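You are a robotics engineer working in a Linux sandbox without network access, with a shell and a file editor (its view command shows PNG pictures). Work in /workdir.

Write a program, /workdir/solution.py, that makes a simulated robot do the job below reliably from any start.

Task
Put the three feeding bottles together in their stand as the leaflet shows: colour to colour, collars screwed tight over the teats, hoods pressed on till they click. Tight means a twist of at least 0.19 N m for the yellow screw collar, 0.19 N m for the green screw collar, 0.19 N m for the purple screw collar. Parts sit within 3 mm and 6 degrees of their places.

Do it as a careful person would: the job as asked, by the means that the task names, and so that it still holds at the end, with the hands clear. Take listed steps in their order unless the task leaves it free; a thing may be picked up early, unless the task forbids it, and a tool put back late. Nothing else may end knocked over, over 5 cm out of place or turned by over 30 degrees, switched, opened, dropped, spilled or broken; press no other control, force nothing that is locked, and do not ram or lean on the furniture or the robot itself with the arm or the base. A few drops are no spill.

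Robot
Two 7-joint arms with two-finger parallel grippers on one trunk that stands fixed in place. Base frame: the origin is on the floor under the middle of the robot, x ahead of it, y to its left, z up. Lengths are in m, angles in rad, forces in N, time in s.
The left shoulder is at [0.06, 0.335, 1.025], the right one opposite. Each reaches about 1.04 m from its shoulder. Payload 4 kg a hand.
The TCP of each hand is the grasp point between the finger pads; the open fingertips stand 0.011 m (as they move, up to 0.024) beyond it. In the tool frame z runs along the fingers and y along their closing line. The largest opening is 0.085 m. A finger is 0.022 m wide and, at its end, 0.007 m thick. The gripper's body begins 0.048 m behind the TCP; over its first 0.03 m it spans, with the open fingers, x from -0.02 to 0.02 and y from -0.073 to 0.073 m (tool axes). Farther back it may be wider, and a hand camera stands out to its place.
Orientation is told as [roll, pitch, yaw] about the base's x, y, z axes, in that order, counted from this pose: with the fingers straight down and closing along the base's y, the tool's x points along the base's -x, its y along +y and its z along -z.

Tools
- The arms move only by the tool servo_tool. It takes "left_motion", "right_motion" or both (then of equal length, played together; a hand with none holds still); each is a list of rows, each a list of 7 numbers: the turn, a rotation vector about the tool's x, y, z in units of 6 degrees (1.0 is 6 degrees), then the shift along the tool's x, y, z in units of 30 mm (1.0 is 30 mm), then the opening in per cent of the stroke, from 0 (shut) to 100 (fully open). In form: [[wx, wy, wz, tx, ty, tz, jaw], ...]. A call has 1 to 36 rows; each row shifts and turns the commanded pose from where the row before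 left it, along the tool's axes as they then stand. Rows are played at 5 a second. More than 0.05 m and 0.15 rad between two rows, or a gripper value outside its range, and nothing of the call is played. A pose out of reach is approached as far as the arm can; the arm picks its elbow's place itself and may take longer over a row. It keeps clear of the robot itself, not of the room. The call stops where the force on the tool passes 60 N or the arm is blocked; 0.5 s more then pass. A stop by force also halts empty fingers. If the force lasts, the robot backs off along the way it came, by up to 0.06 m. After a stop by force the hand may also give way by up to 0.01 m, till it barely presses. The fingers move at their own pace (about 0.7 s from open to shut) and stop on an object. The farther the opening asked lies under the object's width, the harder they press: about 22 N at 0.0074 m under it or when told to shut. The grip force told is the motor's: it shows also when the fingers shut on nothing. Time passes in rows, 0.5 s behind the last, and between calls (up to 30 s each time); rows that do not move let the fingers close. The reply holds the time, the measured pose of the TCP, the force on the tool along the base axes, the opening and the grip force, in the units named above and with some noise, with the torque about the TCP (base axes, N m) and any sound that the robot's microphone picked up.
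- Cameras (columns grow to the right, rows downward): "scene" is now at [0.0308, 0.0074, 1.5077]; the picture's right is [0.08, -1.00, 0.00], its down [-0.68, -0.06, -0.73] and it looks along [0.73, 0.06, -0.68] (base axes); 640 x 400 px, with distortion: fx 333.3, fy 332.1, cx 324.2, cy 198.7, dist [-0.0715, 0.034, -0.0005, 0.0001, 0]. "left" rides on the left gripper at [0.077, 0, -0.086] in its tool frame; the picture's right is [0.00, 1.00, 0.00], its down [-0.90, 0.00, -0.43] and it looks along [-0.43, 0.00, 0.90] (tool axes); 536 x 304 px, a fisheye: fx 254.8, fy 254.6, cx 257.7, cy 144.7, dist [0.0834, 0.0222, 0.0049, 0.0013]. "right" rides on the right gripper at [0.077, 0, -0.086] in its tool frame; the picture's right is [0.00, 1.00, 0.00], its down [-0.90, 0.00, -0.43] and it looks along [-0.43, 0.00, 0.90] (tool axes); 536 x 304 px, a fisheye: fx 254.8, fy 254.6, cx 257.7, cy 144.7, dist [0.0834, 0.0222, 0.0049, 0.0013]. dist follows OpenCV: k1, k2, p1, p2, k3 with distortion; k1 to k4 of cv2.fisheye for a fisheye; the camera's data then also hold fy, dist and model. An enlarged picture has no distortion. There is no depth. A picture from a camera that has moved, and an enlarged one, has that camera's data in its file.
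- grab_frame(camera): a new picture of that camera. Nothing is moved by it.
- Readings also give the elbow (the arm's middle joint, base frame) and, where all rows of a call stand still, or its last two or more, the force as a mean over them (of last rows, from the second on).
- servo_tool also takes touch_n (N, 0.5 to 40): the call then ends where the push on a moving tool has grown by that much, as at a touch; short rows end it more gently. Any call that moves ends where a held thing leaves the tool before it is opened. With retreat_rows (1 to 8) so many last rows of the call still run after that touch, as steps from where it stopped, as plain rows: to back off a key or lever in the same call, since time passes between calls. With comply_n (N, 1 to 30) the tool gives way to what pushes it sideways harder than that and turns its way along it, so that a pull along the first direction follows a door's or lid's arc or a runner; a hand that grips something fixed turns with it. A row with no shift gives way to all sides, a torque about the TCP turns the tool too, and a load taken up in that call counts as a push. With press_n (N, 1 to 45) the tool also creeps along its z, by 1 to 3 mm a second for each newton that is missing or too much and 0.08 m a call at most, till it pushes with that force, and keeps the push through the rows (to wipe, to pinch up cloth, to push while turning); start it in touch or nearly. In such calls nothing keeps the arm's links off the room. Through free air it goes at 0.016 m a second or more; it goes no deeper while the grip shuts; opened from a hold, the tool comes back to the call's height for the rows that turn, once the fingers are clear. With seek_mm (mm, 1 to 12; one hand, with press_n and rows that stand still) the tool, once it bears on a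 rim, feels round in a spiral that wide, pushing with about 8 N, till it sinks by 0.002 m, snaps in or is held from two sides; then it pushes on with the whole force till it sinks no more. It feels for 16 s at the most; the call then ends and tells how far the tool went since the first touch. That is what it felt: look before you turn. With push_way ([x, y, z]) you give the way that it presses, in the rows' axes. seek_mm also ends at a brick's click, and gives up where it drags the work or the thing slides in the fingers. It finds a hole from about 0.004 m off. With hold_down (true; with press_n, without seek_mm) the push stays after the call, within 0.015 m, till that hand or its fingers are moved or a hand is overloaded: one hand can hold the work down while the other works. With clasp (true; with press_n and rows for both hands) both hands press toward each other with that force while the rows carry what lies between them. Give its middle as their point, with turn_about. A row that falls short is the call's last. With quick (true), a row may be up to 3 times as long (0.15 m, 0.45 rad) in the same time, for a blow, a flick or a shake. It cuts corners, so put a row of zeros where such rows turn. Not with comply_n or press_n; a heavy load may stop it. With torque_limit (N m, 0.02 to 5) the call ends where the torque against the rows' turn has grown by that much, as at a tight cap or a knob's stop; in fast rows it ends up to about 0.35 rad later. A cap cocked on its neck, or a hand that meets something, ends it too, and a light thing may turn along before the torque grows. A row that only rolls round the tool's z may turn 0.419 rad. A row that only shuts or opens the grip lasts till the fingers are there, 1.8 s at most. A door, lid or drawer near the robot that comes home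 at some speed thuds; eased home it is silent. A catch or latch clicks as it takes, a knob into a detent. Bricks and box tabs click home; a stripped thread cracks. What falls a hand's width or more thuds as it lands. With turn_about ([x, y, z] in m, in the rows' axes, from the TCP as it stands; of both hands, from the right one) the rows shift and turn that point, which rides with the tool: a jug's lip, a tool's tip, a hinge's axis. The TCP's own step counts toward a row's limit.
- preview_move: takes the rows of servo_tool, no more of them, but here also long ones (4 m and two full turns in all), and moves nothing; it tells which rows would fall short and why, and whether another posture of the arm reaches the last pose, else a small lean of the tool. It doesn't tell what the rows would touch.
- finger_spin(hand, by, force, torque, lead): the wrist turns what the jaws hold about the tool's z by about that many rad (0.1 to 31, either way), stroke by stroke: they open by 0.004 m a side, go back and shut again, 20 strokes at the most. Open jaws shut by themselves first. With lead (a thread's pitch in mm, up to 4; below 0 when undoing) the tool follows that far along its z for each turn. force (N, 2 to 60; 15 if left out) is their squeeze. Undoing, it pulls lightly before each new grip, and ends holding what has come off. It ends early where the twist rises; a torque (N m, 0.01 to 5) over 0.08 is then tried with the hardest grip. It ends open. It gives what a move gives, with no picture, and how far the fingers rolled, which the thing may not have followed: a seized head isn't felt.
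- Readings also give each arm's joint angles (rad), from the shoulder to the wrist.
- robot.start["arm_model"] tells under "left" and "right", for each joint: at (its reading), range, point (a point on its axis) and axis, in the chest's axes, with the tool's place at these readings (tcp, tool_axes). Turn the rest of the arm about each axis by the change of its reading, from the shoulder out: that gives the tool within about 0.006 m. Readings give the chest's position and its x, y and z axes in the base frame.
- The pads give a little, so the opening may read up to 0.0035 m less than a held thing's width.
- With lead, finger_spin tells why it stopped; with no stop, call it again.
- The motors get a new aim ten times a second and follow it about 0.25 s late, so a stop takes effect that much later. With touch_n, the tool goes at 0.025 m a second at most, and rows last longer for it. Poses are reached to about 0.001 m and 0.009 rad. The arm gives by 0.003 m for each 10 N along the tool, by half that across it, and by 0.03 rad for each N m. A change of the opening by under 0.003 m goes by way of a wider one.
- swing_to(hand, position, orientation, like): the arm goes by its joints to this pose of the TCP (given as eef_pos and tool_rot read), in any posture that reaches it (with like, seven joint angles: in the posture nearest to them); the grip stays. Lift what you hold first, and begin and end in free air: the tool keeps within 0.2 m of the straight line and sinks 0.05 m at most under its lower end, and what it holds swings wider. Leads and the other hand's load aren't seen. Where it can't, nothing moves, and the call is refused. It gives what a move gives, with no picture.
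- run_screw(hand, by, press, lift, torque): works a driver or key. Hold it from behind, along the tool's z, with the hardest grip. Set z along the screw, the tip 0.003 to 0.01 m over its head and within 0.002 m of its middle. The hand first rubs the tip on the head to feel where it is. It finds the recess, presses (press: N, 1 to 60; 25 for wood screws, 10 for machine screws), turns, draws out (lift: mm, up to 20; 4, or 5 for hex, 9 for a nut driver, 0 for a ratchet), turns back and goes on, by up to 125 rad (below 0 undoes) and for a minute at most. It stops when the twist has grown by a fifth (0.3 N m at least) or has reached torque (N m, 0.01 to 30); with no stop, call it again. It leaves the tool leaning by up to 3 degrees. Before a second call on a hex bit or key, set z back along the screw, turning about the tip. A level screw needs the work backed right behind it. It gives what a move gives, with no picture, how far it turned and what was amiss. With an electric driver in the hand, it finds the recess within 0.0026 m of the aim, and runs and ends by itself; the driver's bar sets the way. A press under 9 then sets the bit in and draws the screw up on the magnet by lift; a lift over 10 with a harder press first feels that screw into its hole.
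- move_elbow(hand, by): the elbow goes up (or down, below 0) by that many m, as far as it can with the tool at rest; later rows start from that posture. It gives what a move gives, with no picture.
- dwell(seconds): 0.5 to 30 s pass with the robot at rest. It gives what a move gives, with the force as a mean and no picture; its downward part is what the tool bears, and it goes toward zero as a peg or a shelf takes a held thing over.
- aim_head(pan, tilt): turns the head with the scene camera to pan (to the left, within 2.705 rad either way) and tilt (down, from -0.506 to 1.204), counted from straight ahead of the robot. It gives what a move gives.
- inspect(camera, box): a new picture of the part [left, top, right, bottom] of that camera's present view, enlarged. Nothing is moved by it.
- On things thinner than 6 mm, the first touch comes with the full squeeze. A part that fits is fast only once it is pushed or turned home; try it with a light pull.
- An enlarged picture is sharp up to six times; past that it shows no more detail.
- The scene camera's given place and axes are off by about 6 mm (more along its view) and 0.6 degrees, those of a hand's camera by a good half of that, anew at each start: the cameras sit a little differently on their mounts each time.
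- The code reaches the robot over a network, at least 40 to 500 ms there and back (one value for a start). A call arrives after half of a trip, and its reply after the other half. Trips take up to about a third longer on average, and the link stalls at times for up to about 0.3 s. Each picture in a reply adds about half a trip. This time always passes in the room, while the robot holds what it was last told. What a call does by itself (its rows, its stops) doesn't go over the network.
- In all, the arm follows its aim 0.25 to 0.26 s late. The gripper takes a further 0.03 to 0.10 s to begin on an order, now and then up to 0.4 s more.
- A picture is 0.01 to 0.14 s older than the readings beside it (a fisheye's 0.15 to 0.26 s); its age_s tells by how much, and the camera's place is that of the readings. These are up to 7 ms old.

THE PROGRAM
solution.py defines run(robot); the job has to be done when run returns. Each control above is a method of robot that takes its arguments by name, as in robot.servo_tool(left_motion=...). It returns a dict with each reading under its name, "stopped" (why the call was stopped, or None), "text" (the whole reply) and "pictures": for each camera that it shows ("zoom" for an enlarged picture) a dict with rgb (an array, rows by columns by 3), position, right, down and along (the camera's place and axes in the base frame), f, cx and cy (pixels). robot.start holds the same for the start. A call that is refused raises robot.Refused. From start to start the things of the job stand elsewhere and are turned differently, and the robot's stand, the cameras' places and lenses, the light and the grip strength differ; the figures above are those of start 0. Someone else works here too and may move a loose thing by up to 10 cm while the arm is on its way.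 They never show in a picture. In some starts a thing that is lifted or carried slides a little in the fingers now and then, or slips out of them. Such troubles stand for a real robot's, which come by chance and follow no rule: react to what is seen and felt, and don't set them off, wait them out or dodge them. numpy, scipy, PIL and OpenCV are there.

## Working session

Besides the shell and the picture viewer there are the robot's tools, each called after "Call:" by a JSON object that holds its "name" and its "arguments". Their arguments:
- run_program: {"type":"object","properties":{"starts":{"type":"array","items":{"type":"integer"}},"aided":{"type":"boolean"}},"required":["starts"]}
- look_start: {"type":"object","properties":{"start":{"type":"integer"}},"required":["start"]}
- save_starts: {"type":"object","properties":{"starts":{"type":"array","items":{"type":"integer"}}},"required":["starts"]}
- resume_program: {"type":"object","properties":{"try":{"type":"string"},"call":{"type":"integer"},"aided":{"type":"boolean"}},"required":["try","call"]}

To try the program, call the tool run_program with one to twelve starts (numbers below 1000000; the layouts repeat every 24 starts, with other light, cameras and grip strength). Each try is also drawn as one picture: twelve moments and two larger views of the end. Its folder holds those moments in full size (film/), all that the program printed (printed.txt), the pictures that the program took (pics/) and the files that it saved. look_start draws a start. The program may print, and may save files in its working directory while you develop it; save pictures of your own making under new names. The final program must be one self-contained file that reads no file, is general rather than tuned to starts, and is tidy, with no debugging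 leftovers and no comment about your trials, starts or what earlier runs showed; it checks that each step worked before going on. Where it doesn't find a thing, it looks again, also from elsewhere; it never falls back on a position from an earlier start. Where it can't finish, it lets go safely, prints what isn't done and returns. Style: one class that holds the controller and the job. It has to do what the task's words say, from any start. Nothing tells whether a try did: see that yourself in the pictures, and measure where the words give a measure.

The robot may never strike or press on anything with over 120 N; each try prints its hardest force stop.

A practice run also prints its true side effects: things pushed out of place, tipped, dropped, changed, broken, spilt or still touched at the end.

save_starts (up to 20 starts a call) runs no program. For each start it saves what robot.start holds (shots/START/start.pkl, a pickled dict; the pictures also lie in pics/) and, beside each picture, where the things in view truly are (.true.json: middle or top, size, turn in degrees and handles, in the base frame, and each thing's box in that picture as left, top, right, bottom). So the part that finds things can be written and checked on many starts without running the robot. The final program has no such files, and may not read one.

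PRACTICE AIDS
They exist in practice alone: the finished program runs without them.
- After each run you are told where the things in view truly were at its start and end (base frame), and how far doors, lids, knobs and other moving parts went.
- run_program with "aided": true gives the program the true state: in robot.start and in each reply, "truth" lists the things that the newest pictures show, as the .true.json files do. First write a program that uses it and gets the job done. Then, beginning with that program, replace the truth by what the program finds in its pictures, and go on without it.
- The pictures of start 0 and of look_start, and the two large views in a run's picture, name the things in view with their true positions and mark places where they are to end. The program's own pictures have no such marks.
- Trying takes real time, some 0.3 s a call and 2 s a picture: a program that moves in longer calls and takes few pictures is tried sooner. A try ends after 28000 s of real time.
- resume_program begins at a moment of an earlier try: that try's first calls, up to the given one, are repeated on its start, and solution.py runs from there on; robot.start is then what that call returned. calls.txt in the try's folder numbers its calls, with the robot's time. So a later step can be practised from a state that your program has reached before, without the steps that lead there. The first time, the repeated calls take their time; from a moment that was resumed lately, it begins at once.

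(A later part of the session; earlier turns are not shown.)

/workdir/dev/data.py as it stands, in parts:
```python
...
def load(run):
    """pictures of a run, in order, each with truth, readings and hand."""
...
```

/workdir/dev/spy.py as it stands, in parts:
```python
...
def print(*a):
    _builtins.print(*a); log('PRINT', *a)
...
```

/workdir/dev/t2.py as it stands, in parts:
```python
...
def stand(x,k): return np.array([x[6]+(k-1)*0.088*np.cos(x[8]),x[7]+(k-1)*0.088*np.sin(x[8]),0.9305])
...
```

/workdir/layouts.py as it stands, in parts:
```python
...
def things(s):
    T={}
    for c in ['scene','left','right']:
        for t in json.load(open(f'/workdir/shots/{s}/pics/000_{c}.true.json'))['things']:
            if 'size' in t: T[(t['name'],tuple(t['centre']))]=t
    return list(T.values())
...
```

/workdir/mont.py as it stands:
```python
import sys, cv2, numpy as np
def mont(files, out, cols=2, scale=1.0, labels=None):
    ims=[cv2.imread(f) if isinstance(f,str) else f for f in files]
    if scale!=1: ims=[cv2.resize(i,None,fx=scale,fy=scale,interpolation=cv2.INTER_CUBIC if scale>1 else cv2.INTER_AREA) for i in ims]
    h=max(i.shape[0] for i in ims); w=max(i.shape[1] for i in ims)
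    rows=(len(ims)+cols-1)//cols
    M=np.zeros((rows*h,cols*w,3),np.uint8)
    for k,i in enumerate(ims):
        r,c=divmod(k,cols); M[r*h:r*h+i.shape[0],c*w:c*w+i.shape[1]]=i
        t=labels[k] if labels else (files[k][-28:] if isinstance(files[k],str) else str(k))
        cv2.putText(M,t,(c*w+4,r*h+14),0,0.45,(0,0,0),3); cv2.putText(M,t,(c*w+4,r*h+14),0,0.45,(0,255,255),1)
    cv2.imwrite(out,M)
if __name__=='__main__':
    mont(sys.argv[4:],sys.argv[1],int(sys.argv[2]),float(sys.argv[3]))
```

View /workdir/view/b.png

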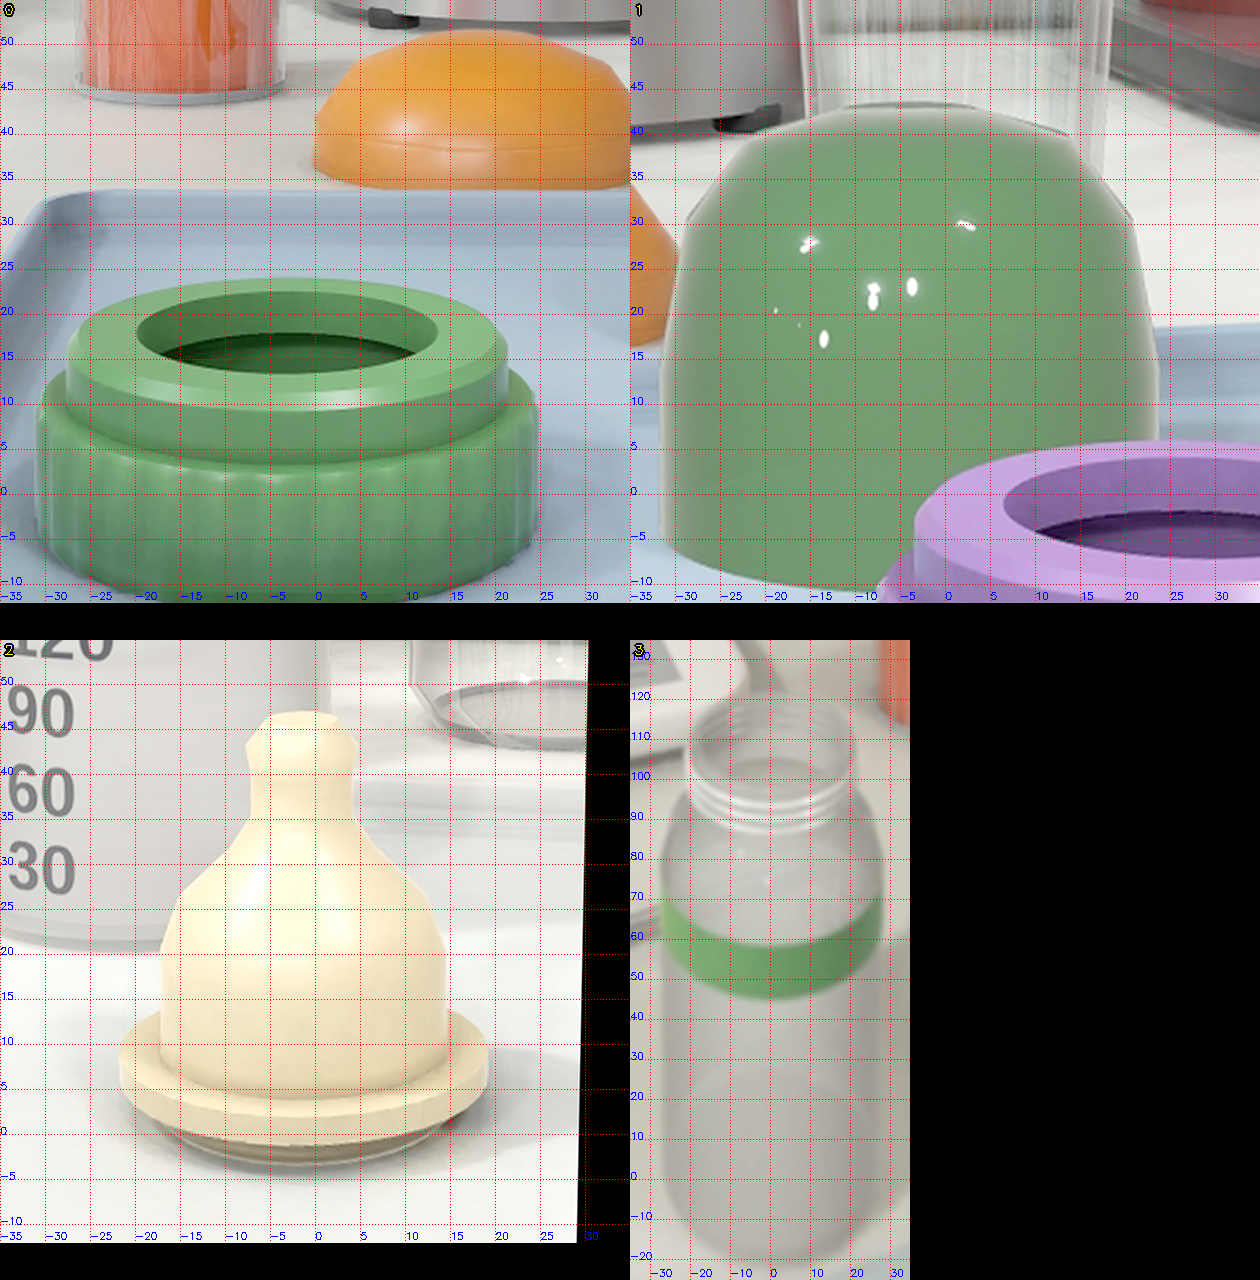

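```bash
cd /workdir; mkdir -p src; cat > src/a_head.py <<'E'
"""Puts three feeding bottles together in their stand, guided by the two hand cameras.

A hand's pose is [x, y, z, heading, lean]: the fingers close along a level line, the camera is on the
side that the heading points to, and the lean tips the fingers from straight down toward that side.
"""
from itertools import product
from types import SimpleNamespace

import cv2
import numpy as np
from scipy.ndimage import gaussian_filter1d, map_coordinates
from scipy.optimize import least_squares
from scipy.spatial import ConvexHull
from scipy.spatial.transform import Rotation

DEG = np.pi / 180
UP = np.array([0.0, 0.0, 1.0])
HANDS = ("left", "right")
SIDE = {"left": 1, "right": -1}
OTHER = {"left": "right", "right": "left"}
COLOURS = ("yellow", "green", "purple")
KINDS = ("bottle", "teat", "collar", "hood")

SHOULDER = np.array([0.06, 0.335, 1.025])
UPPER_ARM, FOREARM, WRIST_TO_TCP = 0.4208, 0.3143, 0.3095
STROKE = 0.085
CAMERA = np.array([0.077, 0.0, -0.086])
TOOL_AT_ZERO = np.diag([-1.0, 1.0, -1.0])

RING_SPACING, RING_HEIGHT, HOLE_FLOOR, TRAY_FLOOR = 0.088, 0.0305, 0.008, 0.004
TRAVEL_HEIGHT, PARK_HEIGHT = 0.22, 0.32
THREAD_PITCH = 0.003
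TIGHT, TWIST_AIM = 0.19, 0.30

# bulk: (radius, top) of cylinders that enclose the part; width and opening: of the fingers when shut on it and
# when approaching; pads: the heights between which they hold it; seat: its foot over the bottle's when fitted.
PARTS = {
    "bottle": SimpleNamespace(bulk=[(0.028, 0.092), (0.022, 0.108)], width=0.056, opening=0.074,
                              pads=(0.054, 0.082), seat=0.0),
    "teat": SimpleNamespace(bulk=[(0.021, 0.007), (0.016, 0.028), (0.007, 0.044)], width=0.032, opening=0.050,
                            pads=(0.0085, 0.019), seat=0.104),
    "collar": SimpleNamespace(bulk=[(0.028, 0.021)], width=0.056, opening=0.068,
                              pads=(0.002, 0.013), seat=0.0955),
    "hood": SimpleNamespace(bulk=[(0.028, 0.036), (0.018, 0.046)], width=0.056, opening=0.070,
                            pads=(0.005, 0.019), seat=0.109),
}


def axes(heading, lean):
    """The tool's axes as columns; the angles may be arrays."""
    heading, lean = np.broadcast_arrays(heading, lean)
    ch, sh, cl, sl = np.cos(heading), np.sin(heading), np.cos(lean), np.sin(lean)
    rows = [[cl * ch, sh, sl * ch], [cl * sh, -ch, sl * sh], [sl, 0 * sl, -cl]]
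    return np.moveaxis(np.array(rows), (0, 1), (-2, -1))


def level(heading):
    return np.stack([np.cos(heading), np.sin(heading), 0 * heading], -1)


def dot(a, b):
    return np.sum(a * b, -1)


def lifted(pose, by):
    return pose + np.array([0, 0, by, 0, 0])


def at_height(pose, z):
    pose = np.array(pose, float)
    pose[..., 2] = z
    return pose


def excess(value, limit, unit):
    """A cost that grows once the value is over its limit."""
    return (np.maximum(value - limit, 0) / unit) ** 2


def fingertip(opening):
    """How far the fingertips stand beyond the TCP."""
    return np.interp(opening, [0, 0.032, 0.056, 0.072, STROKE], [0.024, 0.0232, 0.020, 0.016, 0.011])


def hand_boxes(opening):
    """Boxes (low corner, high corner) in the tool frame that enclose the hand."""
    gap, tip = opening / 2, fingertip(opening)
    link = 0.060 + 0.15 * opening
    finger = [((-0.011, gap, tip - 0.006), (0.011, gap + 0.007, tip)),
              ((-0.011, gap, tip - 0.040), (0.011, gap + 0.0135, tip - 0.006)),
              ((-0.015, gap, tip - 0.055), (0.015, gap + 0.031, tip - 0.040)),
              ((-0.019, 0.020, -0.085), (0.019, max(link, gap + 0.031), tip - 0.055))]
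    mirrored = [((a[0], -b[1], a[2]), (b[0], -a[1], b[2])) for a, b in finger]
    rest = [((-0.019, -0.020, -0.100), (0.019, 0.020, -0.046)),
            ((-0.035, -0.035, -0.200), (0.035, 0.035, -0.097)),
            ((-0.054, -0.016, -0.116), (-0.030, 0.016, -0.079)),
            ((0.035, -0.006, -0.120), (0.068, 0.006, -0.100)),
            ((0.066, -0.012, -0.110), (0.094, 0.012, -0.079)),
            ((0.035, -0.045, -0.162), (0.080, 0.045, -0.135))]
    return np.array(finger + mirrored + rest)


def hand_points(opening):
    """Points on the edges of the hand's boxes, in the tool frame."""
    points = []
    for low, high in hand_boxes(opening):
        ticks = [np.linspace(a, b, max(2, int((b - a) / 0.013) + 2)) for a, b in zip(low, high)]
        grid = np.array(list(product(*ticks)))
        points.append(grid[(np.isclose(grid, low) | np.isclose(grid, high)).sum(1) >= 2])
    return np.concatenate(points)


def placed(points, poses):
    """Tool-frame points in the base frame, for each pose."""
    return poses[..., None, :3] + points @ np.swapaxes(axes(poses[..., 3], poses[..., 4]), -1, -2)


def grasp_poses(foot, pads, width, heading, lean):
    """Poses that hold an upright round part with the pads' lowest corner at pads[0] above its foot."""
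    heading, lean = np.broadcast_arrays(heading, lean)
    half, slope = (pads[1] - pads[0]) / 2, np.tan(np.maximum(lean, 1e-3))
    ahead = np.minimum(half / slope, 0.022 / np.cos(lean) - half * slope)
    corner = foot + pads[0] * UP - level(heading) * ((ahead - half * slope) / 2)[..., None]
    tcp = corner - axes(heading, lean) @ np.array([-0.011, 0, fingertip(width)])
    return np.concatenate([tcp, heading[..., None], lean[..., None]], -1)


def bearing(hand, point):
    return np.arctan2(point[1] - SIDE[hand] * SHOULDER[1], point[0] - SHOULDER[0])


def posture(hand, poses, flipped=False):
    """Joint angles with the elbow up (the wrist bent the other way if flipped), and the wrist from the shoulder."""
    mirror = np.array([1, SIDE[hand], 1])
    tool = axes(poses[..., 3], poses[..., 4])
    x, z = tool[..., 0] * mirror, tool[..., 2] * mirror
    wrist = poses[..., :3] * mirror - WRIST_TO_TCP * z - SHOULDER
    span, turn = np.linalg.norm(wrist, axis=-1), np.arctan2(wrist[..., 1], wrist[..., 0])
    elbow = np.arccos(np.clip((span ** 2 - UPPER_ARM ** 2 - FOREARM ** 2) / (2 * UPPER_ARM * FOREARM), -1, 1))
    rise = np.arcsin(wrist[..., 2] / span) + np.arctan2(FOREARM * np.sin(elbow), UPPER_ARM + FOREARM * np.cos(elbow))
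    forearm = level(turn) * np.cos(rise - elbow)[..., None] + UP * np.sin(rise - elbow)[..., None]
    across = level(turn + np.pi / 2)
    under = np.cross(across, forearm)
    sign = -1 if flipped else 1
    twist = np.arctan2(sign * dot(z, across), sign * dot(z, under))
    hinge = across * np.cos(twist)[..., None] - under * np.sin(twist)[..., None]
    roll = np.arctan2(-dot(x, hinge), -dot(x, np.cross(hinge, z)))
    bend = sign * np.arccos(np.clip(dot(z, forearm), -1, 1))
    return np.stack([-turn, np.pi / 2 - rise, 0 * turn, elbow, twist, bend, roll], -1), wrist


def strain(hand, poses, flipped=False):
    """How awkward the poses are for the arm: 0 where they are easy, infinite where they are out of reach."""
    joints, wrist = posture(hand, poses, flipped)
    span, out = np.linalg.norm(wrist, axis=-1), np.hypot(wrist[..., 0], wrist[..., 1])
    twist, bend, roll = np.moveaxis(np.abs(joints[..., 4:]), -1, 0)
    cost = (excess(span, 0.69, 0.02) + excess(-out, -0.36, 0.08) + excess(-bend, -0.6, 0.2) + excess(bend, 1.85, 0.1)
            + excess(twist, 1.2, 0.5) + excess(roll, 1.6, 0.5))
    able = (span < 0.725) & (span > 0.27) & (bend > 0.25) & (bend < 1.98) & (twist < 2.3) & (roll < 2.5)
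    return np.where(able, cost, np.inf)
E
cat > src/c_move.py <<'E'


class BottleJob:
    """The controller of both arms, and the job."""

    def __init__(self, robot):
        self.robot = robot
        self.state = robot.start
        self.jaw = {hand: STROKE for hand in HANDS}
        self.heading = {hand: bearing(hand, self.state[hand + "_eef_pos"])
                        - SIDE[hand] * self.state[hand + "_joint angles"][6] for hand in HANDS}
        self.mount = {hand: np.zeros(6) for hand in HANDS}
        self.parked = set()
        self.table = 0.9
        self.rings = {}
        self.parts = []
        self.vacated = []
        self.fitted = {}
        self.tight = set()

    # ------------------------------------------------------------------ motion

    def frame(self, hand):
        turn = Rotation.from_euler("xyz", self.state[hand + "_tool_rot"]).as_matrix()
        return np.array(self.state[hand + "_eef_pos"]), turn @ TOOL_AT_ZERO

    def pose(self, hand):
        tcp, tool = self.frame(hand)
        heading = np.arctan2(tool[0, 1], -tool[1, 1])
        heading += 2 * np.pi * np.round((self.heading[hand] - heading) / (2 * np.pi))
        return np.array([*tcp, heading, np.arctan2(tool[2, 0], -tool[2, 2])])

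    def rows(self, hand, poses, rest):
        """The servo rows that lead from the measured pose through these poses and then stand still."""
        tcp, tool = self.frame(hand)
        rows = []
        for pose in poses:
            turned = axes(*pose[3:])
            turn = Rotation.from_matrix(tool.T @ turned).as_rotvec()
            rows.append([*turn / (6 * DEG), *tool.T @ (pose[:3] - tcp) / 0.03])
            tcp, tool = pose[:3], turned
        return [[*map(float, row), 100 * self.jaw[hand] / STROKE] for row in rows + [[0] * 6] * rest]

    def play(self, hand, poses, rest=0, **options):
        """Takes the hand through closely spaced poses; tells whether it got there unhindered."""
        self.parked.discard(hand)
        size = 36 - rest
        for i in range(0, max(len(poses), 1), size):
            part = poses[i:i + size]
            rows = self.rows(hand, part, rest if i + size >= len(poses) else 0)
            self.state = self.robot.servo_tool(**{hand + "_motion": rows}, **options)
            if len(part):
                self.heading[hand] = (self.pose(hand)[3] if np.ptp([p[3] for p in part]) < 1 else part[len(part) // 2][3])
            if self.state["stopped"] or "out of reach" in self.state["text"]:
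                return False
        return True

    def move(self, hand, *goals, step=0.044, turn=0.13, rest=0, **options):
        poses = [self.pose(hand)]
        for goal in goals:
            change = goal - poses[-1]
            count = int(max(np.linalg.norm(change[:3]) / step, np.hypot(*change[3:]) / turn)) + 1
            poses.extend(np.linspace(poses[-1], goal, count + 1)[1:])
        return self.play(hand, poses[1:], rest, **options)

    def go(self, hand, *goals, **options):
        """A move through free air, which has to arrive."""
        self.move(hand, *goals, **options)
        if self.state["stopped"]:
            raise RuntimeError(f"the {hand} hand was stopped on its way: {self.state['stopped']}")
        miss = self.pose(hand) - goals[-1]
        if np.linalg.norm(miss[:3]) > 0.012 or np.abs(miss[3:]).max() > 0.05:
            raise RuntimeError(f"the {hand} hand did not get where it was sent")

    def set_jaw(self, hand, opening):
        self.jaw[hand] = opening
        self.play(hand, [], rest=1)
        return self.state[hand + "_opening"]

    def swing(self, hand, pose, flipped=False):
        """Brings the arm by its joints into the elbow-up posture for this pose."""
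        turn = Rotation.from_matrix(axes(*pose[3:]) @ TOOL_AT_ZERO).as_euler("xyz")
        self.state = self.robot.swing_to(hand=hand, position=pose[:3].tolist(), orientation=turn.tolist(),
                                         like=posture(hand, pose, flipped)[0].tolist())
        self.heading[hand] = pose[3]
        self.parked.discard(hand)

    def raised(self, hand, pose, z):
        """The pose at that height, leaning as much more as the arm needs to reach it."""
        poses = at_height(pose, z) + np.outer(np.arange(0, 36, 3) * DEG, [0, 0, 0, 0, 1])
        return poses[np.argmin(np.minimum(strain(hand, poses), 1e3) + np.arange(len(poses)))]

    def hub(self, hand):
        return np.array([0.44, SIDE[hand] * 0.33, self.table + PARK_HEIGHT - 0.02, 0, 5 * DEG])

    def rise(self, hand, height=TRAVEL_HEIGHT):
        """The way straight up to that height over the table, as a list of poses."""
        pose = self.pose(hand)
        return [self.raised(hand, pose, self.table + height)] if pose[2] < self.table + height - 0.005 else []

    def park(self, hand):
        if hand in self.parked:
            return
        aside = np.array([0.32, SIDE[hand] * 0.62, self.table + PARK_HEIGHT, SIDE[hand] * 30 * DEG, 0])
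        self.go(hand, *self.rise(hand), self.hub(hand), aside)
        joints = self.state[hand + "_joint angles"]
        if abs(joints[2]) > 1.5 or abs(joints[4]) > 1.5 or joints[5] < 0:
            self.swing(hand, aside)
        self.parked.add(hand)

    def travel(self, hand, goal, height=TRAVEL_HEIGHT, **options):
        """Takes the hand to the goal over the top of everything, with the other hand out of the way."""
        self.park(OTHER[hand])
        way = [self.hub(hand)] if hand in self.parked else self.rise(hand, height)
        if goal[2] < self.table + height - 0.005:
            way.append(self.raised(hand, goal, self.table + height))
        self.go(hand, *way, goal, **options)

    def home_in(self, hand, goal, point, drops):
        """Comes down on the goal in steps, each correcting where the given tool-frame point stands."""
        aim = goal[:3] + axes(*goal[3:]) @ point
        for drop in drops:
            tcp, tool = self.frame(hand)
            miss = aim + drop * UP - (tcp + tool @ point)
            if drop == drops[-1] and np.linalg.norm(miss[:2]) < 0.0003 and abs(miss[2]) < 0.001:
                break
            if not self.shift(hand, miss, rest=1, touch_n=4):
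                return False
        return True

    def shift(self, hand, by, step=0.01, rest=0, **options):
        """Moves the hand in a straight line, without turning it."""
        count = int(np.linalg.norm(by) / step) + 1
        jaw = 100 * self.jaw[hand] / STROKE
        row = [0, 0, 0, *map(float, self.frame(hand)[1].T @ by / count / 0.03), jaw]
        self.state = self.robot.servo_tool(**{hand + "_motion": [row] * count + [[0] * 6 + [jaw]] * rest}, **options)
        return not self.state["stopped"] and "out of reach" not in self.state["text"]

    # ---------------------------------------------------------------- planning

    def obstacles(self, but=()):
        """The stand and the parts as upright cylinders: x, y, radius, top."""
        ends = self.rings[COLOURS[0]], self.rings[COLOURS[-1]]
        found = [[*centre[:2], 0.045, centre[2]] for centre in np.linspace(*ends, 7)]
        for part in self.parts:
            if not any(part is other for other in but):
                found += [[*part.foot[:2], radius, part.foot[2] + top] for radius, top in PARTS[part.kind].bulk]
        return np.array(found)

    def clearance(self, points, obstacles):
        """The least distance from each set of points to the obstacles."""
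        least = np.full(points.shape[:-2], 1.0)
        low, high = points.reshape(-1, 3).min(0), points.reshape(-1, 3).max(0)
        for x, y, radius, top in obstacles:
            if (low[:2] - 0.08 < [x, y]).all() and (high[:2] + 0.08 > [x, y]).all():
                out = np.hypot(points[..., 0] - x, points[..., 1] - y) - radius
                over = points[..., 2] - top
                gap = np.hypot(np.maximum(out, 0), np.maximum(over, 0)) + np.minimum(np.maximum(out, over), 0)
                least = np.minimum(least, gap.min(-1))
        return least

    def overhang(self, points):
        """A cost for reaching out beyond the places of the job's things, where unknown things may stand."""
        places = [part.foot[:2] for part in self.parts] + [place[:2] for place in self.vacated]
        places += [(ring + 0.07 * way)[:2] for ring in self.rings.values() for way in level(np.arange(8) * np.pi / 4)]
        hull = ConvexHull(places + [(0, -0.9), (0, 0.9), (0.38, -0.7), (0.38, 0.7)]).equations
        beyond = (points[..., :2] @ hull[:, :2].T + hull[:, 2]).max(-1)
        allowed = np.interp(points[..., 2] - self.table, [0.16, 0.18, 0.28, 0.30], [0.025, 0.05, 0.05, 0.13])
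        return excess(beyond - allowed, 0, 0.02).max(-1)

    def crowding(self, poses, opening, but=()):
        """A cost for how near the hand comes to things in these poses; infinite where it would touch them."""
        points = placed(hand_points(opening), poses)
        gap = self.clearance(points, self.obstacles(but))
        return np.where(gap > 0.002, excess(-gap, -0.016, 0.005) + self.overhang(points), np.inf)

    def stack(self, colour):
        return [part for (_, place), part in self.fitted.items() if place == colour]

    def grasps(self, hand, kind, foot, leans, but, extra=None):
        """For each lean, the best pose to hold such a part standing at this foot, and its cost."""
        shape = PARTS[kind]
        headings = bearing(hand, foot) + np.arange(-130, 131, 10) * DEG
        poses = grasp_poses(foot, shape.pads, shape.width, headings, leans[:, None])
        cost = np.maximum(strain(hand, poses), strain(hand, at_height(poses, self.table + TRAVEL_HEIGHT)))
        cost += 0.1 * (headings - bearing(hand, foot)) ** 2 + (extra(headings) if extra else 0)
        able = np.isfinite(cost)
        if able.any():
            cost[able] += self.crowding(poses[able], shape.opening, but)
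        best = cost.argmin(1)
        return poses[np.arange(len(leans)), best], cost[np.arange(len(leans)), best]

    def plan_carry(self, part, goal, below, hands=HANDS, extra=None):
        """The hand and the two poses, of equal lean, that take a part to the goal most easily."""
        leans = np.arange(0, 49, 6) * DEG
        plans = []
        for hand in hands:
            picks, pick_cost = self.grasps(hand, part.kind, part.foot, leans, [part], extra)
            puts, put_cost = self.grasps(hand, part.kind, goal, leans, [part, *below])
            between = at_height(np.linspace(picks, puts, 5), self.table + TRAVEL_HEIGHT)
            cost = pick_cost + put_cost + 0.5 * strain(hand, between).max(0) + (leans / (25 * DEG)) ** 2
            best = cost.argmin()
            plans.append(SimpleNamespace(hand=hand, pick=picks[best], put=puts[best], cost=cost[best]))
        return min(plans, key=lambda plan: plan.cost)

    def plan_view(self, hand, target, height, slants, tilts, like):
        """A pose at that height, near the given one, from which the camera sees the target.

        The line of sight is to slant from the vertical by an angle within slants, and to pass the tool's z
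        on the fingers' side by an angle within tilts.
        """
        headings = bearing(hand, target) + np.arange(-120, 121, 10) * DEG
        grid = np.array(list(product(headings, np.arange(0, 51, 5) * DEG, np.linspace(*tilts, 5) * DEG)))
        slant = grid[:, 1] - grid[:, 2]
        wanted = (np.abs(slant) >= slants[0] * DEG - 1e-6) & (np.abs(slant) <= slants[1] * DEG + 1e-6)
        (heading, lean, _), slant = grid[wanted].T, slant[wanted]
        offset = axes(heading, lean) @ CAMERA
        drop = self.table + height + offset[:, 2] - target[2]
        camera = target + UP * drop[:, None] - level(heading) * (drop * np.tan(slant))[:, None]
        poses = np.column_stack([camera - offset, heading, lean])
        cost = strain(hand, poses) + 0.5 * np.sum((poses[:, 3:] - like[3:]) ** 2, 1)
        cost += self.overhang(placed(hand_points(STROKE)[::3], poses))
        others = self.obstacles([part for part in self.parts if np.linalg.norm((part.foot - target)[:2]) < 0.02])
        sight = target + np.linspace(0.1, 0.6, 11)[:, None] * (camera - target)[:, None]
        cost += excess(-self.clearance(sight, others[others[:, 3] > target[2] + 0.02].reshape(-1, 4)), -0.04, 0.01)
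        return poses[cost.argmin()], cost.min()

    def plan_twist(self, colour):
        """Which hand holds the bottle from the side, and between which poses the other one turns the collar."""
        bottle, collar = self.fitted["bottle", colour], self.fitted["collar", colour]
        stack, shape, plans = self.stack(colour), PARTS["collar"], []
        for hand in HANDS:
            headings = bearing(hand, collar.foot) + np.arange(-130, 131, 5) * DEG
            leans = np.array([0, 5, 10, 15, 20, 27, 34]) * DEG
            turns = grasp_poses(collar.foot, (0.0, 0.013), shape.width, headings, leans[:, None])
            cost = np.maximum(strain(hand, turns), strain(hand, lifted(turns, 0.025)))
            able = np.isfinite(cost)
            if not able.any():
                continue
            cost[able] += self.crowding(turns[able], shape.opening, stack)
            points = placed(hand_points(shape.opening), turns[able])
            for hold in self.holds(OTHER[hand], bottle, stack):
                total = cost.copy()
                gap = self.gap_to_hand(points, hold.pose)
                total[able] += np.where(gap > 0.006, excess(-gap, -0.016, 0.005), np.inf)
                for steps in (24, 20, 16, 12, 8, 6):
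                    worst = np.lib.stride_tricks.sliding_window_view(total, steps + 1, axis=1).max(-1)
                    worst += (leans[:, None] / (15 * DEG)) ** 2
                    i, k = np.unravel_index(worst.argmin(), worst.shape)
                    plans.append(SimpleNamespace(hand=hand, hold=hold, headings=(headings[k + steps], headings[k]),
                                                 lean=leans[i], cost=worst[i, k] + hold.cost + 60 / steps))
        return min(plans, key=lambda plan: plan.cost, default=SimpleNamespace(cost=np.inf))

    def holds(self, hand, bottle, stack):
        """The best few ways for this hand to hold the bottle from the side."""
        heading, lean = np.array(list(product(np.arange(-90, 91, 6) * DEG, np.array([68, 73, 78]) * DEG))).T
        along = axes(heading, lean)[:, :, 2]
        poses = np.column_stack([bottle.foot + 0.062 * UP - 0.008 * along, heading, lean])
        backs = poses - np.column_stack([0.07 * along, 0 * along[:, :2]])
        crowding = np.maximum(self.crowding(poses, PARTS["collar"].opening, stack),
                              self.crowding(backs, PARTS["collar"].opening, stack))
        found = []
        for flipped in (False, True):
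            cost = crowding + 0.3 * np.maximum(strain(hand, poses, flipped), strain(hand, lifted(backs, 0.1), flipped))
            cost += excess(SIDE[hand] * heading, 0.2, 0.2)
            found += [SimpleNamespace(pose=poses[i], back=backs[i], flipped=flipped, cost=cost[i])
                      for i in np.flatnonzero(np.isfinite(cost))]
        found.sort(key=lambda hold: hold.cost)
        return list({tuple(hold.pose): hold for hold in found[:16][::-1]}.values())

    def gap_to_hand(self, points, pose):
        """The least distance from each set of points to the hand that holds a bottle, its fingers left out."""
        local = (points - pose[:3]) @ axes(*pose[3:])
        boxes = hand_boxes(PARTS["bottle"].width)[8:]
        return np.min([np.linalg.norm(np.maximum(np.maximum(low - local, local - high), 0), axis=-1).min(-1)
                       for low, high in boxes], 0)
E
cat > dev/plan1.py <<'E'
import sys,time; sys.path.insert(0,'/workdir')
exec(open('/workdir/src/a_head.py').read()+open('/workdir/src/c_move.py').read())
from layouts import things
import pickle
np.set_printoptions(precision=3,suppress=True)
H={'bottle':.054,'teat':.022,'collar':.0105,'hood':.023}
def world(s):
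    j=BottleJob(SimpleNamespace(start=pickle.load(open(f'/workdir/shots/{s}/start.pkl','rb'))))
    for t in things(s):
        n=t['name']
        if 'stand' in n:
            for k,c in enumerate(COLOURS): j.rings[c]=np.array([*t['centre'][:2],.9305])+(k-1)*.088*level(t['yaw']*DEG)
        kind='teat' if 'teat' in n else 'collar' if 'screw collar' in n else 'hood' if 'hood' in n else 'bottle' if 'feeding' in n and 'clear' not in n else None
        if kind: j.parts.append(SimpleNamespace(kind=kind,colour=None if kind=='teat' else n.split()[0],foot=np.array(t['centre'])-H[kind]*UP,axis=UP))
    return j
if __name__=='__main__':
  for s in map(int,sys.argv[1:]):
    j=world(s); out=[]; t0=time.time()
    for kind in KINDS:
        for c in COLOURS:
            part=[p for p in j.parts if p.kind==kind and p.colour in(c,None) and not any(p is q for q in j.fitted.values())][0]
            goal=j.rings[c]+(HOLE_FLOOR-RING_HEIGHT+PARTS[kind].seat)*UP
            p=j.plan_carry(part,goal,j.stack(c))
            out.append(f"{p.hand[0]}{p.pick[4]/DEG:.0f}:{p.cost:.0f}")
            j.vacated.append(part.foot); part.foot=goal; j.fitted[kind,c]=part
            if kind=='collar':
                t=j.plan_twist(c)
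                out.append(f"[{t.hand[0]}{t.lean/DEG:.0f} {t.headings[0]/DEG:.0f}>{t.headings[1]/DEG:.0f} H{t.hold.pose[3]/DEG:.0f}/{t.hold.pose[4]/DEG:.0f}{'f' if t.hold.flipped else ''} :{t.cost:.0f}]" if np.isfinite(t.cost) else '[NONE]')
    print(s,' '.join(out),f'{time.time()-t0:.0f}s')
E
python3 dev/plan1.py $(seq 0 23)
```

```text
0 l24:1 l12:0 l18:1 l6:0 l12:0 l18:1 r30:1 [l0 34>-66 H-12/78f :6] r30:14 [l5 47>-53 H0/78f :9] r12:0 [r0 58>-42 H12/78f :6] l42:10 r18:1 r30:2 11s
1 l30:3 l24:1 l18:1 l30:1 l30:2 l30:2 r30:2 [r27 73>13 H-90/78 :11] r18:1 [r20 87>57 H-54/78f :16] r6:0 [r0 51>-29 H0/78f :4] r30:1 r24:1 r30:2 8s
2 l18:1 l0:0 l24:1 l0:0 l18:6 l6:0 r24:1 [l0 33>-67 H-12/78f :6] l12:0 [l0 44>-56 H0/78f :8] r12:0 [l5 -44>-144 H78/78f :4] r24:2 r30:2 r30:2 13s
3 l18:1 l18:1 l6:0 l30:2 l12:0 l6:0 l24:1 [l0 28>-72 H-18/78 :6] l0:0 [l0 44>-56 H0/78f :8] l6:0 [l0 60>-40 H18/78f :6] r30:2 l24:1 r30:2 13s
4 r36:2 r24:1 l30:2 l30:2 l48:21 r24:1 r30:2 [l5 36>-64 H-12/78f :7] r24:1 [l10 29>-51 H0/78f :13] r18:1 [r10 61>1 H18/78f :8] r30:3 r24:1 r30:2 8s
5 l0:0 l18:1 l18:1 l0:0 l0:0 l12:0 l30:2 [l0 33>-67 H-12/78 :6] l6:0 [l0 44>-56 H0/78f :10] r12:0 [l0 -59>-139 H72/78f :4] l18:1 r24:1 r30:2 12s
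6 l6:0 l18:1 l0:0 l0:0 l0:0 l30:2 l24:1 [l0 39>-61 H-6/78 :6] l0:0 [l0 44>-56 H0/78f :9] l12:0 [l0 -54>-134 H78/78f :4] l0:0 l24:1 l30:2 11s
7 l12:0 l12:0 l24:1 l30:2 l24:9 r18:1 r30:1 [l0 34>-66 H-12/78f :6] r18:1 [l0 52>-48 H0/73f :12] r12:0 [r0 58>-42 H12/78f :6] l12:0 l0:inf r30:2 12s
8 l18:1 l0:0 l12:0 l6:0 l0:0 l12:0 r18:1 [r10 114>34 H-84/78f :6] r6:0 [l0 46>-54 H0/78f :9] r0:0 [l5 -45>-145 H78/78f :4] r18:3 r18:1 r30:2 15s
9 l18:1 l6:0 l18:1 l6:0 l24:3 l12:0 l36:2 [l0 34>-66 H-12/78 :6] l12:0 [l0 45>-55 H0/78f :8] r18:1 [l0 -67>-147 H60/78f :5] l24:1 r30:2 r18:1 10s
10 l12:2 l18:1 l24:1 l6:0 l30:2 l12:1 r30:2 [l0 24>-76 H-18/78 :6] l12:0 [l0 46>-54 H0/78f :8] r18:1 [l15 -41>-101 H78/78f :6] r42:12 r24:1 r30:2 11s
11 l18:1 l24:1 l24:1 l18:1 l30:2 l18:1 r30:1 [r27 82>22 H-90/73 :10] r18:1 [r5 19>-41 H-36/78f :14] r6:0 [r5 65>-35 H12/78f :5] r30:2 r18:1 r30:2 7s
12 l24:1 l18:1 l24:1 l12:0 l30:2 l24:1 r36:3 [l0 34>-66 H-12/78f :7] l24:1 [l5 47>-53 H0/78f :10] r24:1 [r10 63>3 H18/78f :9] r36:4 r30:2 r18:1 6s
13 l30:2 l18:1 l18:1 l18:1 l12:0 l48:8 r42:12 [l0 30>-70 H-12/78 :6] l12:0 [l5 47>-53 H0/78f :9] r24:1 [l10 30>-30 H18/78f :9] l30:2 r36:2 r24:1 6s
14 l6:0 l0:0 l24:1 l30:2 l0:0 l18:4 l30:1 [l0 33>-67 H-18/73 :9] l6:0 [l0 44>-56 H0/78f :8] r12:0 [l5 -40>-140 H84/78f :4] l12:0 l30:2 r30:2 9s
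15 l24:1 l12:0 l24:1 l6:0 l6:0 l12:1 r30:2 [l0 24>-76 H-18/78 :6] l18:1 [l0 46>-54 H0/78f :8] r18:1 [l15 -46>-106 H72/78f :7] r30:2 r24:1 r30:2 8s
16 l0:0 l6:0 l12:0 l30:2 l24:2 l24:3 l36:2 [l0 34>-66 H-12/78 :6] l0:inf [l0 45>-55 H0/78f :8] r30:2 [l5 -47>-127 H90/73f :5] l6:0 r30:1 r18:1 9s
17 l24:1 l18:1 l12:0 l30:2 l0:0 l6:0 l24:1 [l0 28>-72 H-18/78 :6] l12:0 [l0 44>-56 H0/78f :8] r18:1 [l5 -45>-145 H78/78f :4] l18:1 r24:1 r30:2 10s
18 l12:0 l0:0 l24:1 l30:2 l12:5 l12:3 l24:1 [l0 39>-61 H-6/78 :6] l0:0 [l0 44>-56 H0/78f :11] l12:0 [l0 -55>-135 H78/78f :4] l18:1 l24:1 r30:2 10s
19 l24:1 l24:1 l30:2 l24:1 l18:1 r18:1 r30:2 [l5 36>-64 H-12/78f :7] r24:1 [l10 29>-51 H0/78f :13] r18:1 [r10 61>1 H18/78f :8] l0:inf r24:6 r24:1 6s
20 l12:2 l18:1 l18:1 l0:0 l0:0 l6:0 l24:1 [l0 39>-61 H-6/78 :6] l12:0 [l0 45>-55 H0/78f :8] l18:1 [l5 -54>-134 H72/78f :4] l24:2 l30:2 r30:2 8s
21 l12:1 l6:0 l24:1 l0:0 l6:0 l18:4 r18:1 [l0 32>-68 H-12/78f :6] r12:0 [l0 44>-56 H0/78f :10] r6:0 [l10 -37>-117 H84/78f :6] r36:12 r24:2 r6:0 12s
22 l12:0 l6:0 l18:1 l0:0 l6:0 l12:0 l30:1 [l0 34>-66 H-12/78 :6] r30:2 [l0 45>-55 H0/78f :8] l0:inf [l0 -57>-137 H72/78f :5] l12:11 r30:2 r30:2 11s
23 l12:0 l18:1 l24:1 l30:2 l18:1 l18:1 l36:3 [l5 31>-69 H-18/78 :7] l18:1 [l5 44>-56 H-6/78f :13] r24:1 [r10 60>0 H12/78f :9] l30:1 r30:2 r24:1 8s
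```

```bash
cd /workdir; python3 - <<'E'
s=open('src/a_head.py').read()
s=s.replace('''            ((0.035, -0.045, -0.162), (0.080, 0.045, -0.135))]''','''            ((0.035, -0.045, -0.162), (0.080, 0.045, -0.135)),
            ((-0.042, -0.042, -0.350), (0.042, 0.042, -0.200))]''')
s=s.replace('''        ticks = [np.linspace(a, b, max(2, int((b - a) / 0.013) + 2)) for a, b in zip(low, high)]''','''        spacing = 0.015 if high[2] > -0.09 else 0.03
        ticks = [np.linspace(a, b, int((b - a) / spacing) + 2) for a, b in zip(low, high)]''')
s+='''

def raised(hand, poses, z):
    """The poses at that height, leaning as much more as the arm needs to reach them."""
    poses = np.repeat(np.array(poses, float)[None], 13, 0)
    more = np.arange(13).reshape(-1, *[1] * (poses.ndim - 2))
    poses[..., 2] = z
    poses[..., 4] += 3 * DEG * more
    best = np.argmin(np.minimum(strain(hand, poses), 1e3) + 0.5 * more, 0)
    return np.take_along_axis(poses, best[None, ..., None], 0)[0]
'''
open('src/a_head.py','w').write(s)
s=open('src/c_move.py').read()
a=s.index("    def raised(self"); b=s.index("    def hub(")
s=s[:a]+s[b:]
a=s.index("    def rise(self"); b=s.index("    def park(")
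s=s[:a]+'''    def climb(self, hand, pose, height=TRAVEL_HEIGHT):
        """Poses straight above the given one, up to that height over the table."""
        top = self.table + height
        return [raised(hand, pose, z) for z in (pose[2] + 0.05, pose[2] + 0.10) if z < top - 0.02] + (
            [raised(hand, pose, top)] if pose[2] < top - 0.005 else [])

'''+s[b:]
s=s.replace("*self.rise(hand), self.hub(hand)","*self.climb(hand, self.pose(hand)), self.hub(hand)")
s=s.replace('''else self.rise(hand, height)
        if goal[2] < self.table + height - 0.005:
            way.append(self.raised(hand, goal, self.table + height))
        self.go(hand, *way, goal, **options)''','''else self.climb(hand, self.pose(hand), height)
        self.go(hand, *way, *self.climb(hand, goal, height)[::-1], goal, **options)''')
a=s.index("    def grasps(self"); b=s.index("    def plan_view(")
s=s[:a]+'''    def grasps(self, hand, kind, foot, leans, straight, but, extra=None):
        """For each lean, the best pose to hold such a part standing at this foot, and its cost.

        The hand has to be able to rise from there by the given distance without leaning further.
        """
        shape = PARTS[kind]
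        headings = bearing(hand, foot) + np.arange(-130, 131, 10) * DEG
        poses = grasp_poses(foot, shape.pads, shape.width, headings, leans[:, None])
        above = [raised(hand, poses, z) for z in (poses[..., 2] + 0.05, poses[..., 2] + 0.10, self.table + TRAVEL_HEIGHT)]
        cost = np.max([strain(hand, way) for way in (poses, lifted(poses, straight), *above)], 0)
        cost += 0.1 * (headings - bearing(hand, foot)) ** 2 + (extra(headings) if extra else 0)
        cost += ((above[-1][..., 4] - poses[..., 4]) / (15 * DEG)) ** 2
        able = np.isfinite(cost)
        if able.any():
            cost[able] += np.max([self.crowding(way[able], shape.opening, but) for way in (poses, *above[:2])], 0)
        best = cost.argmin(1)
        return poses[np.arange(len(leans)), best], cost[np.arange(len(leans)), best]

    def plan_carry(self, part, goal, below, hands=HANDS, extra=None):
        """The hand and the two poses, of equal lean, that take a part to the goal most easily."""
        leans = np.arange(0, 49, 6) * DEG
        plans = []
        for hand in hands:
            picks, pick_cost = self.grasps(hand, part.kind, part.foot, leans, 0.02, [part], extra)
            puts, put_cost = self.grasps(hand, part.kind, goal, leans, 0.05, [part, *below])
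            between = np.linspace(*raised(hand, [picks, puts], self.table + TRAVEL_HEIGHT), 5)
            cost = pick_cost + put_cost + 0.5 * strain(hand, between).max(0) + (leans / (25 * DEG)) ** 2
            best = cost.argmin()
            plans.append(SimpleNamespace(hand=hand, pick=picks[best], put=puts[best], cost=cost[best]))
        return min(plans, key=lambda plan: plan.cost)

'''+s[b:]
s=s.replace('''            points = placed(hand_points(shape.opening), turns[able])
''','''            outline = hand_points(shape.opening)
            outline[outline[:, 0] > 0.06, 2] += 0.015
            points = placed(outline, turns[able])
''')
s=s.replace("cost += excess(SIDE[hand] * heading, 0.2, 0.2)","cost += excess(SIDE[hand] * heading, 0.2, 0.2) + heading ** 2")
s=s.replace("            cost[able] += self.crowding(turns[able], shape.opening, stack)\n","            cost[able] += self.crowding(turns[able], shape.opening, stack)\n")
s=s.replace("np.maximum(strain(hand, turns), strain(hand, lifted(turns, 0.025)))","np.maximum(strain(hand, turns), strain(hand, lifted(turns, 0.01)))")
s=s.replace("for steps in (24, 20, 16, 12, 8, 6)","for steps in (20, 18, 16, 14, 12, 10, 8, 6)")
open('src/c_move.py','w').write(s)
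E
(python3 dev/plan1.py $(seq 0 11) > /tmp/a &  python3 dev/plan1.py $(seq 12 23) > /tmp/b; wait); cat /tmp/a /tmp/b
```

```text
0 l24:1 l12:0 l18:1 l6:0 l12:0 l18:1 r24:1 [l0 34>-66 H-12/78f :6] l12:6 [l0 42>-58 H0/78f :8] r12:0 [r0 58>-42 H12/78f :6] l6:5 r18:1 r30:2 26s
1 l24:2 l18:1 l18:1 l24:1 l30:2 l30:2 r24:2 [r27 68>28 H-78/78f :14] r18:1 [r10 92>62 H-54/78f :17] r6:0 [r5 56>-34 H6/78f :4] r30:2 r24:1 r30:2 20s
2 l18:1 l0:0 l24:1 l0:0 l18:6 l6:0 r24:1 [l0 33>-67 H-12/78f :6] l6:0 [l0 44>-56 H0/78f :8] r12:0 [l0 51>-49 H6/78f :6] r24:2 r30:2 r30:2 28s
3 l18:1 l18:1 l6:0 l30:2 l12:0 l6:0 l18:1 [l0 28>-72 H-18/78 :6] l0:0 [l0 44>-56 H0/78f :8] l6:0 [l0 60>-40 H18/78f :6] l0:1 l24:1 r30:2 28s
4 l24:2 r18:1 l24:1 l30:2 l12:7 r24:1 r30:2 [l5 1>-69 H-18/78f :6] r18:1 [l10 39>-51 H0/78f :12] r18:1 [r10 66>-4 H18/78f :8] r30:3 r24:1 r30:2 19s
5 l0:0 l18:1 l18:1 l0:0 l0:0 l12:0 l30:2 [l0 33>-67 H-12/78 :6] l6:0 [l0 44>-56 H0/78f :10] l12:1 [l0 61>-39 H18/78f :6] l12:1 r18:1 r30:2 25s
6 l6:0 l18:1 l0:0 l0:0 l0:0 l30:2 l12:1 [l0 39>-61 H-6/78 :6] l0:0 [l0 44>-56 H0/78f :9] l6:0 [l5 91>1 H42/78f :5] l0:0 l24:1 l30:2 20s
7 l12:0 l12:0 l24:1 l30:2 l12:5 r18:1 r24:1 [l0 34>-66 H-12/78f :6] r18:1 [l0 42>-48 H0/73f :11] r12:0 [r0 58>-42 H12/78f :6] l12:0 r12:8 r30:2 14s
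8 l18:1 l0:0 l6:0 l6:0 l6:0 l6:0 r12:0 [l0 30>-70 H-12/78f :6] r6:0 [l0 46>-54 H0/78f :9] r0:0 [l5 -55>-145 H66/78f :6] r18:2 r18:1 r30:2 16s
9 l18:1 l6:0 l18:1 l6:0 l24:3 l6:0 l30:2 [l0 34>-66 H-12/78 :6] l12:0 [l0 45>-55 H0/78f :8] r18:1 [l0 63>-37 H18/78f :6] l18:1 r30:2 r18:1 12s
10 l12:2 l18:1 l24:1 l6:0 l30:2 l12:0 r30:2 [l0 34>-66 H-12/78f :6] l12:0 [l0 46>-54 H0/78f :8] r12:0 [l5 64>-36 H18/78f :6] l12:10 r18:1 r30:2 13s
11 l18:1 l18:1 l18:1 l18:1 l30:2 l18:1 r24:1 [r27 77>37 H-72/78f :13] r12:0 [r0 9>-91 H-36/78f :14] r6:0 [r5 55>-35 H6/78f :5] r24:1 r12:0 r30:2 13s
12 l24:1 l18:1 l24:1 l12:0 l30:2 l18:1 r30:2 [l0 34>-66 H-12/78f :6] l18:1 [l5 47>-53 H0/78f :9] r18:1 [r10 63>3 H18/78f :8] r30:3 r24:1 r18:1 20s
13 l24:2 l12:1 l12:1 l12:0 l12:0 l12:4 r36:6 [l0 30>-70 H-12/78 :6] l12:0 [l5 47>-53 H0/78f :9] r24:1 [l10 50>-30 H18/78f :8] l12:2 r30:2 r24:1 19s
14 l6:0 l0:0 l24:1 l30:2 l0:0 l12:4 l24:1 [l0 28>-62 H-18/73 :9] l6:0 [l0 44>-56 H0/78f :8] r12:0 [l0 60>-40 H18/78f :6] l12:0 l30:2 r30:2 27s
15 l24:1 l12:0 l18:1 l6:0 l6:0 l12:0 r30:2 [l0 34>-66 H-12/78f :6] l12:1 [l0 46>-54 H0/78f :8] r12:0 [l5 64>-36 H18/78f :6] r30:2 r24:1 r30:2 23s
16 l0:0 l6:0 l12:0 l30:2 l18:2 l18:2 l24:1 [l0 34>-66 H-12/78 :6] l12:3 [l0 45>-55 H0/78f :8] r30:2 [l5 88>-2 H42/78f :6] l6:0 r24:1 r18:1 21s
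17 l24:1 l18:1 l12:0 l30:2 l0:0 l6:0 l18:1 [l0 28>-72 H-18/78 :6] l12:0 [l0 44>-56 H0/78f :8] r18:1 [l0 60>-40 H18/78f :6] l18:1 r18:1 r30:2 28s
18 l12:0 l0:0 l24:1 l30:2 l12:5 l12:3 l18:1 [l0 39>-61 H-6/78 :7] l0:0 [l0 44>-56 H0/78f :11] l6:0 [l5 85>-5 H36/78f :5] l12:0 l24:1 r30:2 22s
19 l18:1 l12:1 l24:1 l24:1 l18:1 r18:1 r30:2 [l5 1>-69 H-18/78f :6] r18:1 [l10 39>-51 H0/78f :12] r18:1 [r10 66>-4 H18/78f :8] l0:inf r24:6 r24:1 11s
20 l12:2 l18:1 l18:1 l0:0 l0:0 l6:0 l18:1 [l0 39>-61 H-6/78 :6] l6:0 [l0 45>-55 H0/78f :8] l12:0 [l5 91>1 H42/78f :5] l18:2 l30:2 r30:2 12s
21 l12:1 l6:0 l24:1 l0:0 l6:0 l18:4 r18:1 [l0 32>-68 H-12/78f :6] r12:0 [l0 44>-56 H0/78f :10] r6:0 [r0 49>-51 H6/78f :6] l12:6 r24:2 r6:0 16s
22 l12:0 l6:0 l18:1 l0:0 l6:0 l12:0 l18:1 [l0 34>-66 H-12/78 :6] l12:1 [l0 45>-55 H0/78f :8] l12:10 [l0 63>-37 H18/78f :6] l6:7 r24:2 r30:2 13s
23 l12:0 l18:1 l18:1 l30:2 l12:0 l18:1 l30:2 [l5 31>-69 H-18/78 :7] l18:1 [l5 44>-56 H-6/78f :12] r18:1 [r10 65>-5 H18/78f :8] l24:1 r30:2 r18:1 10s
```

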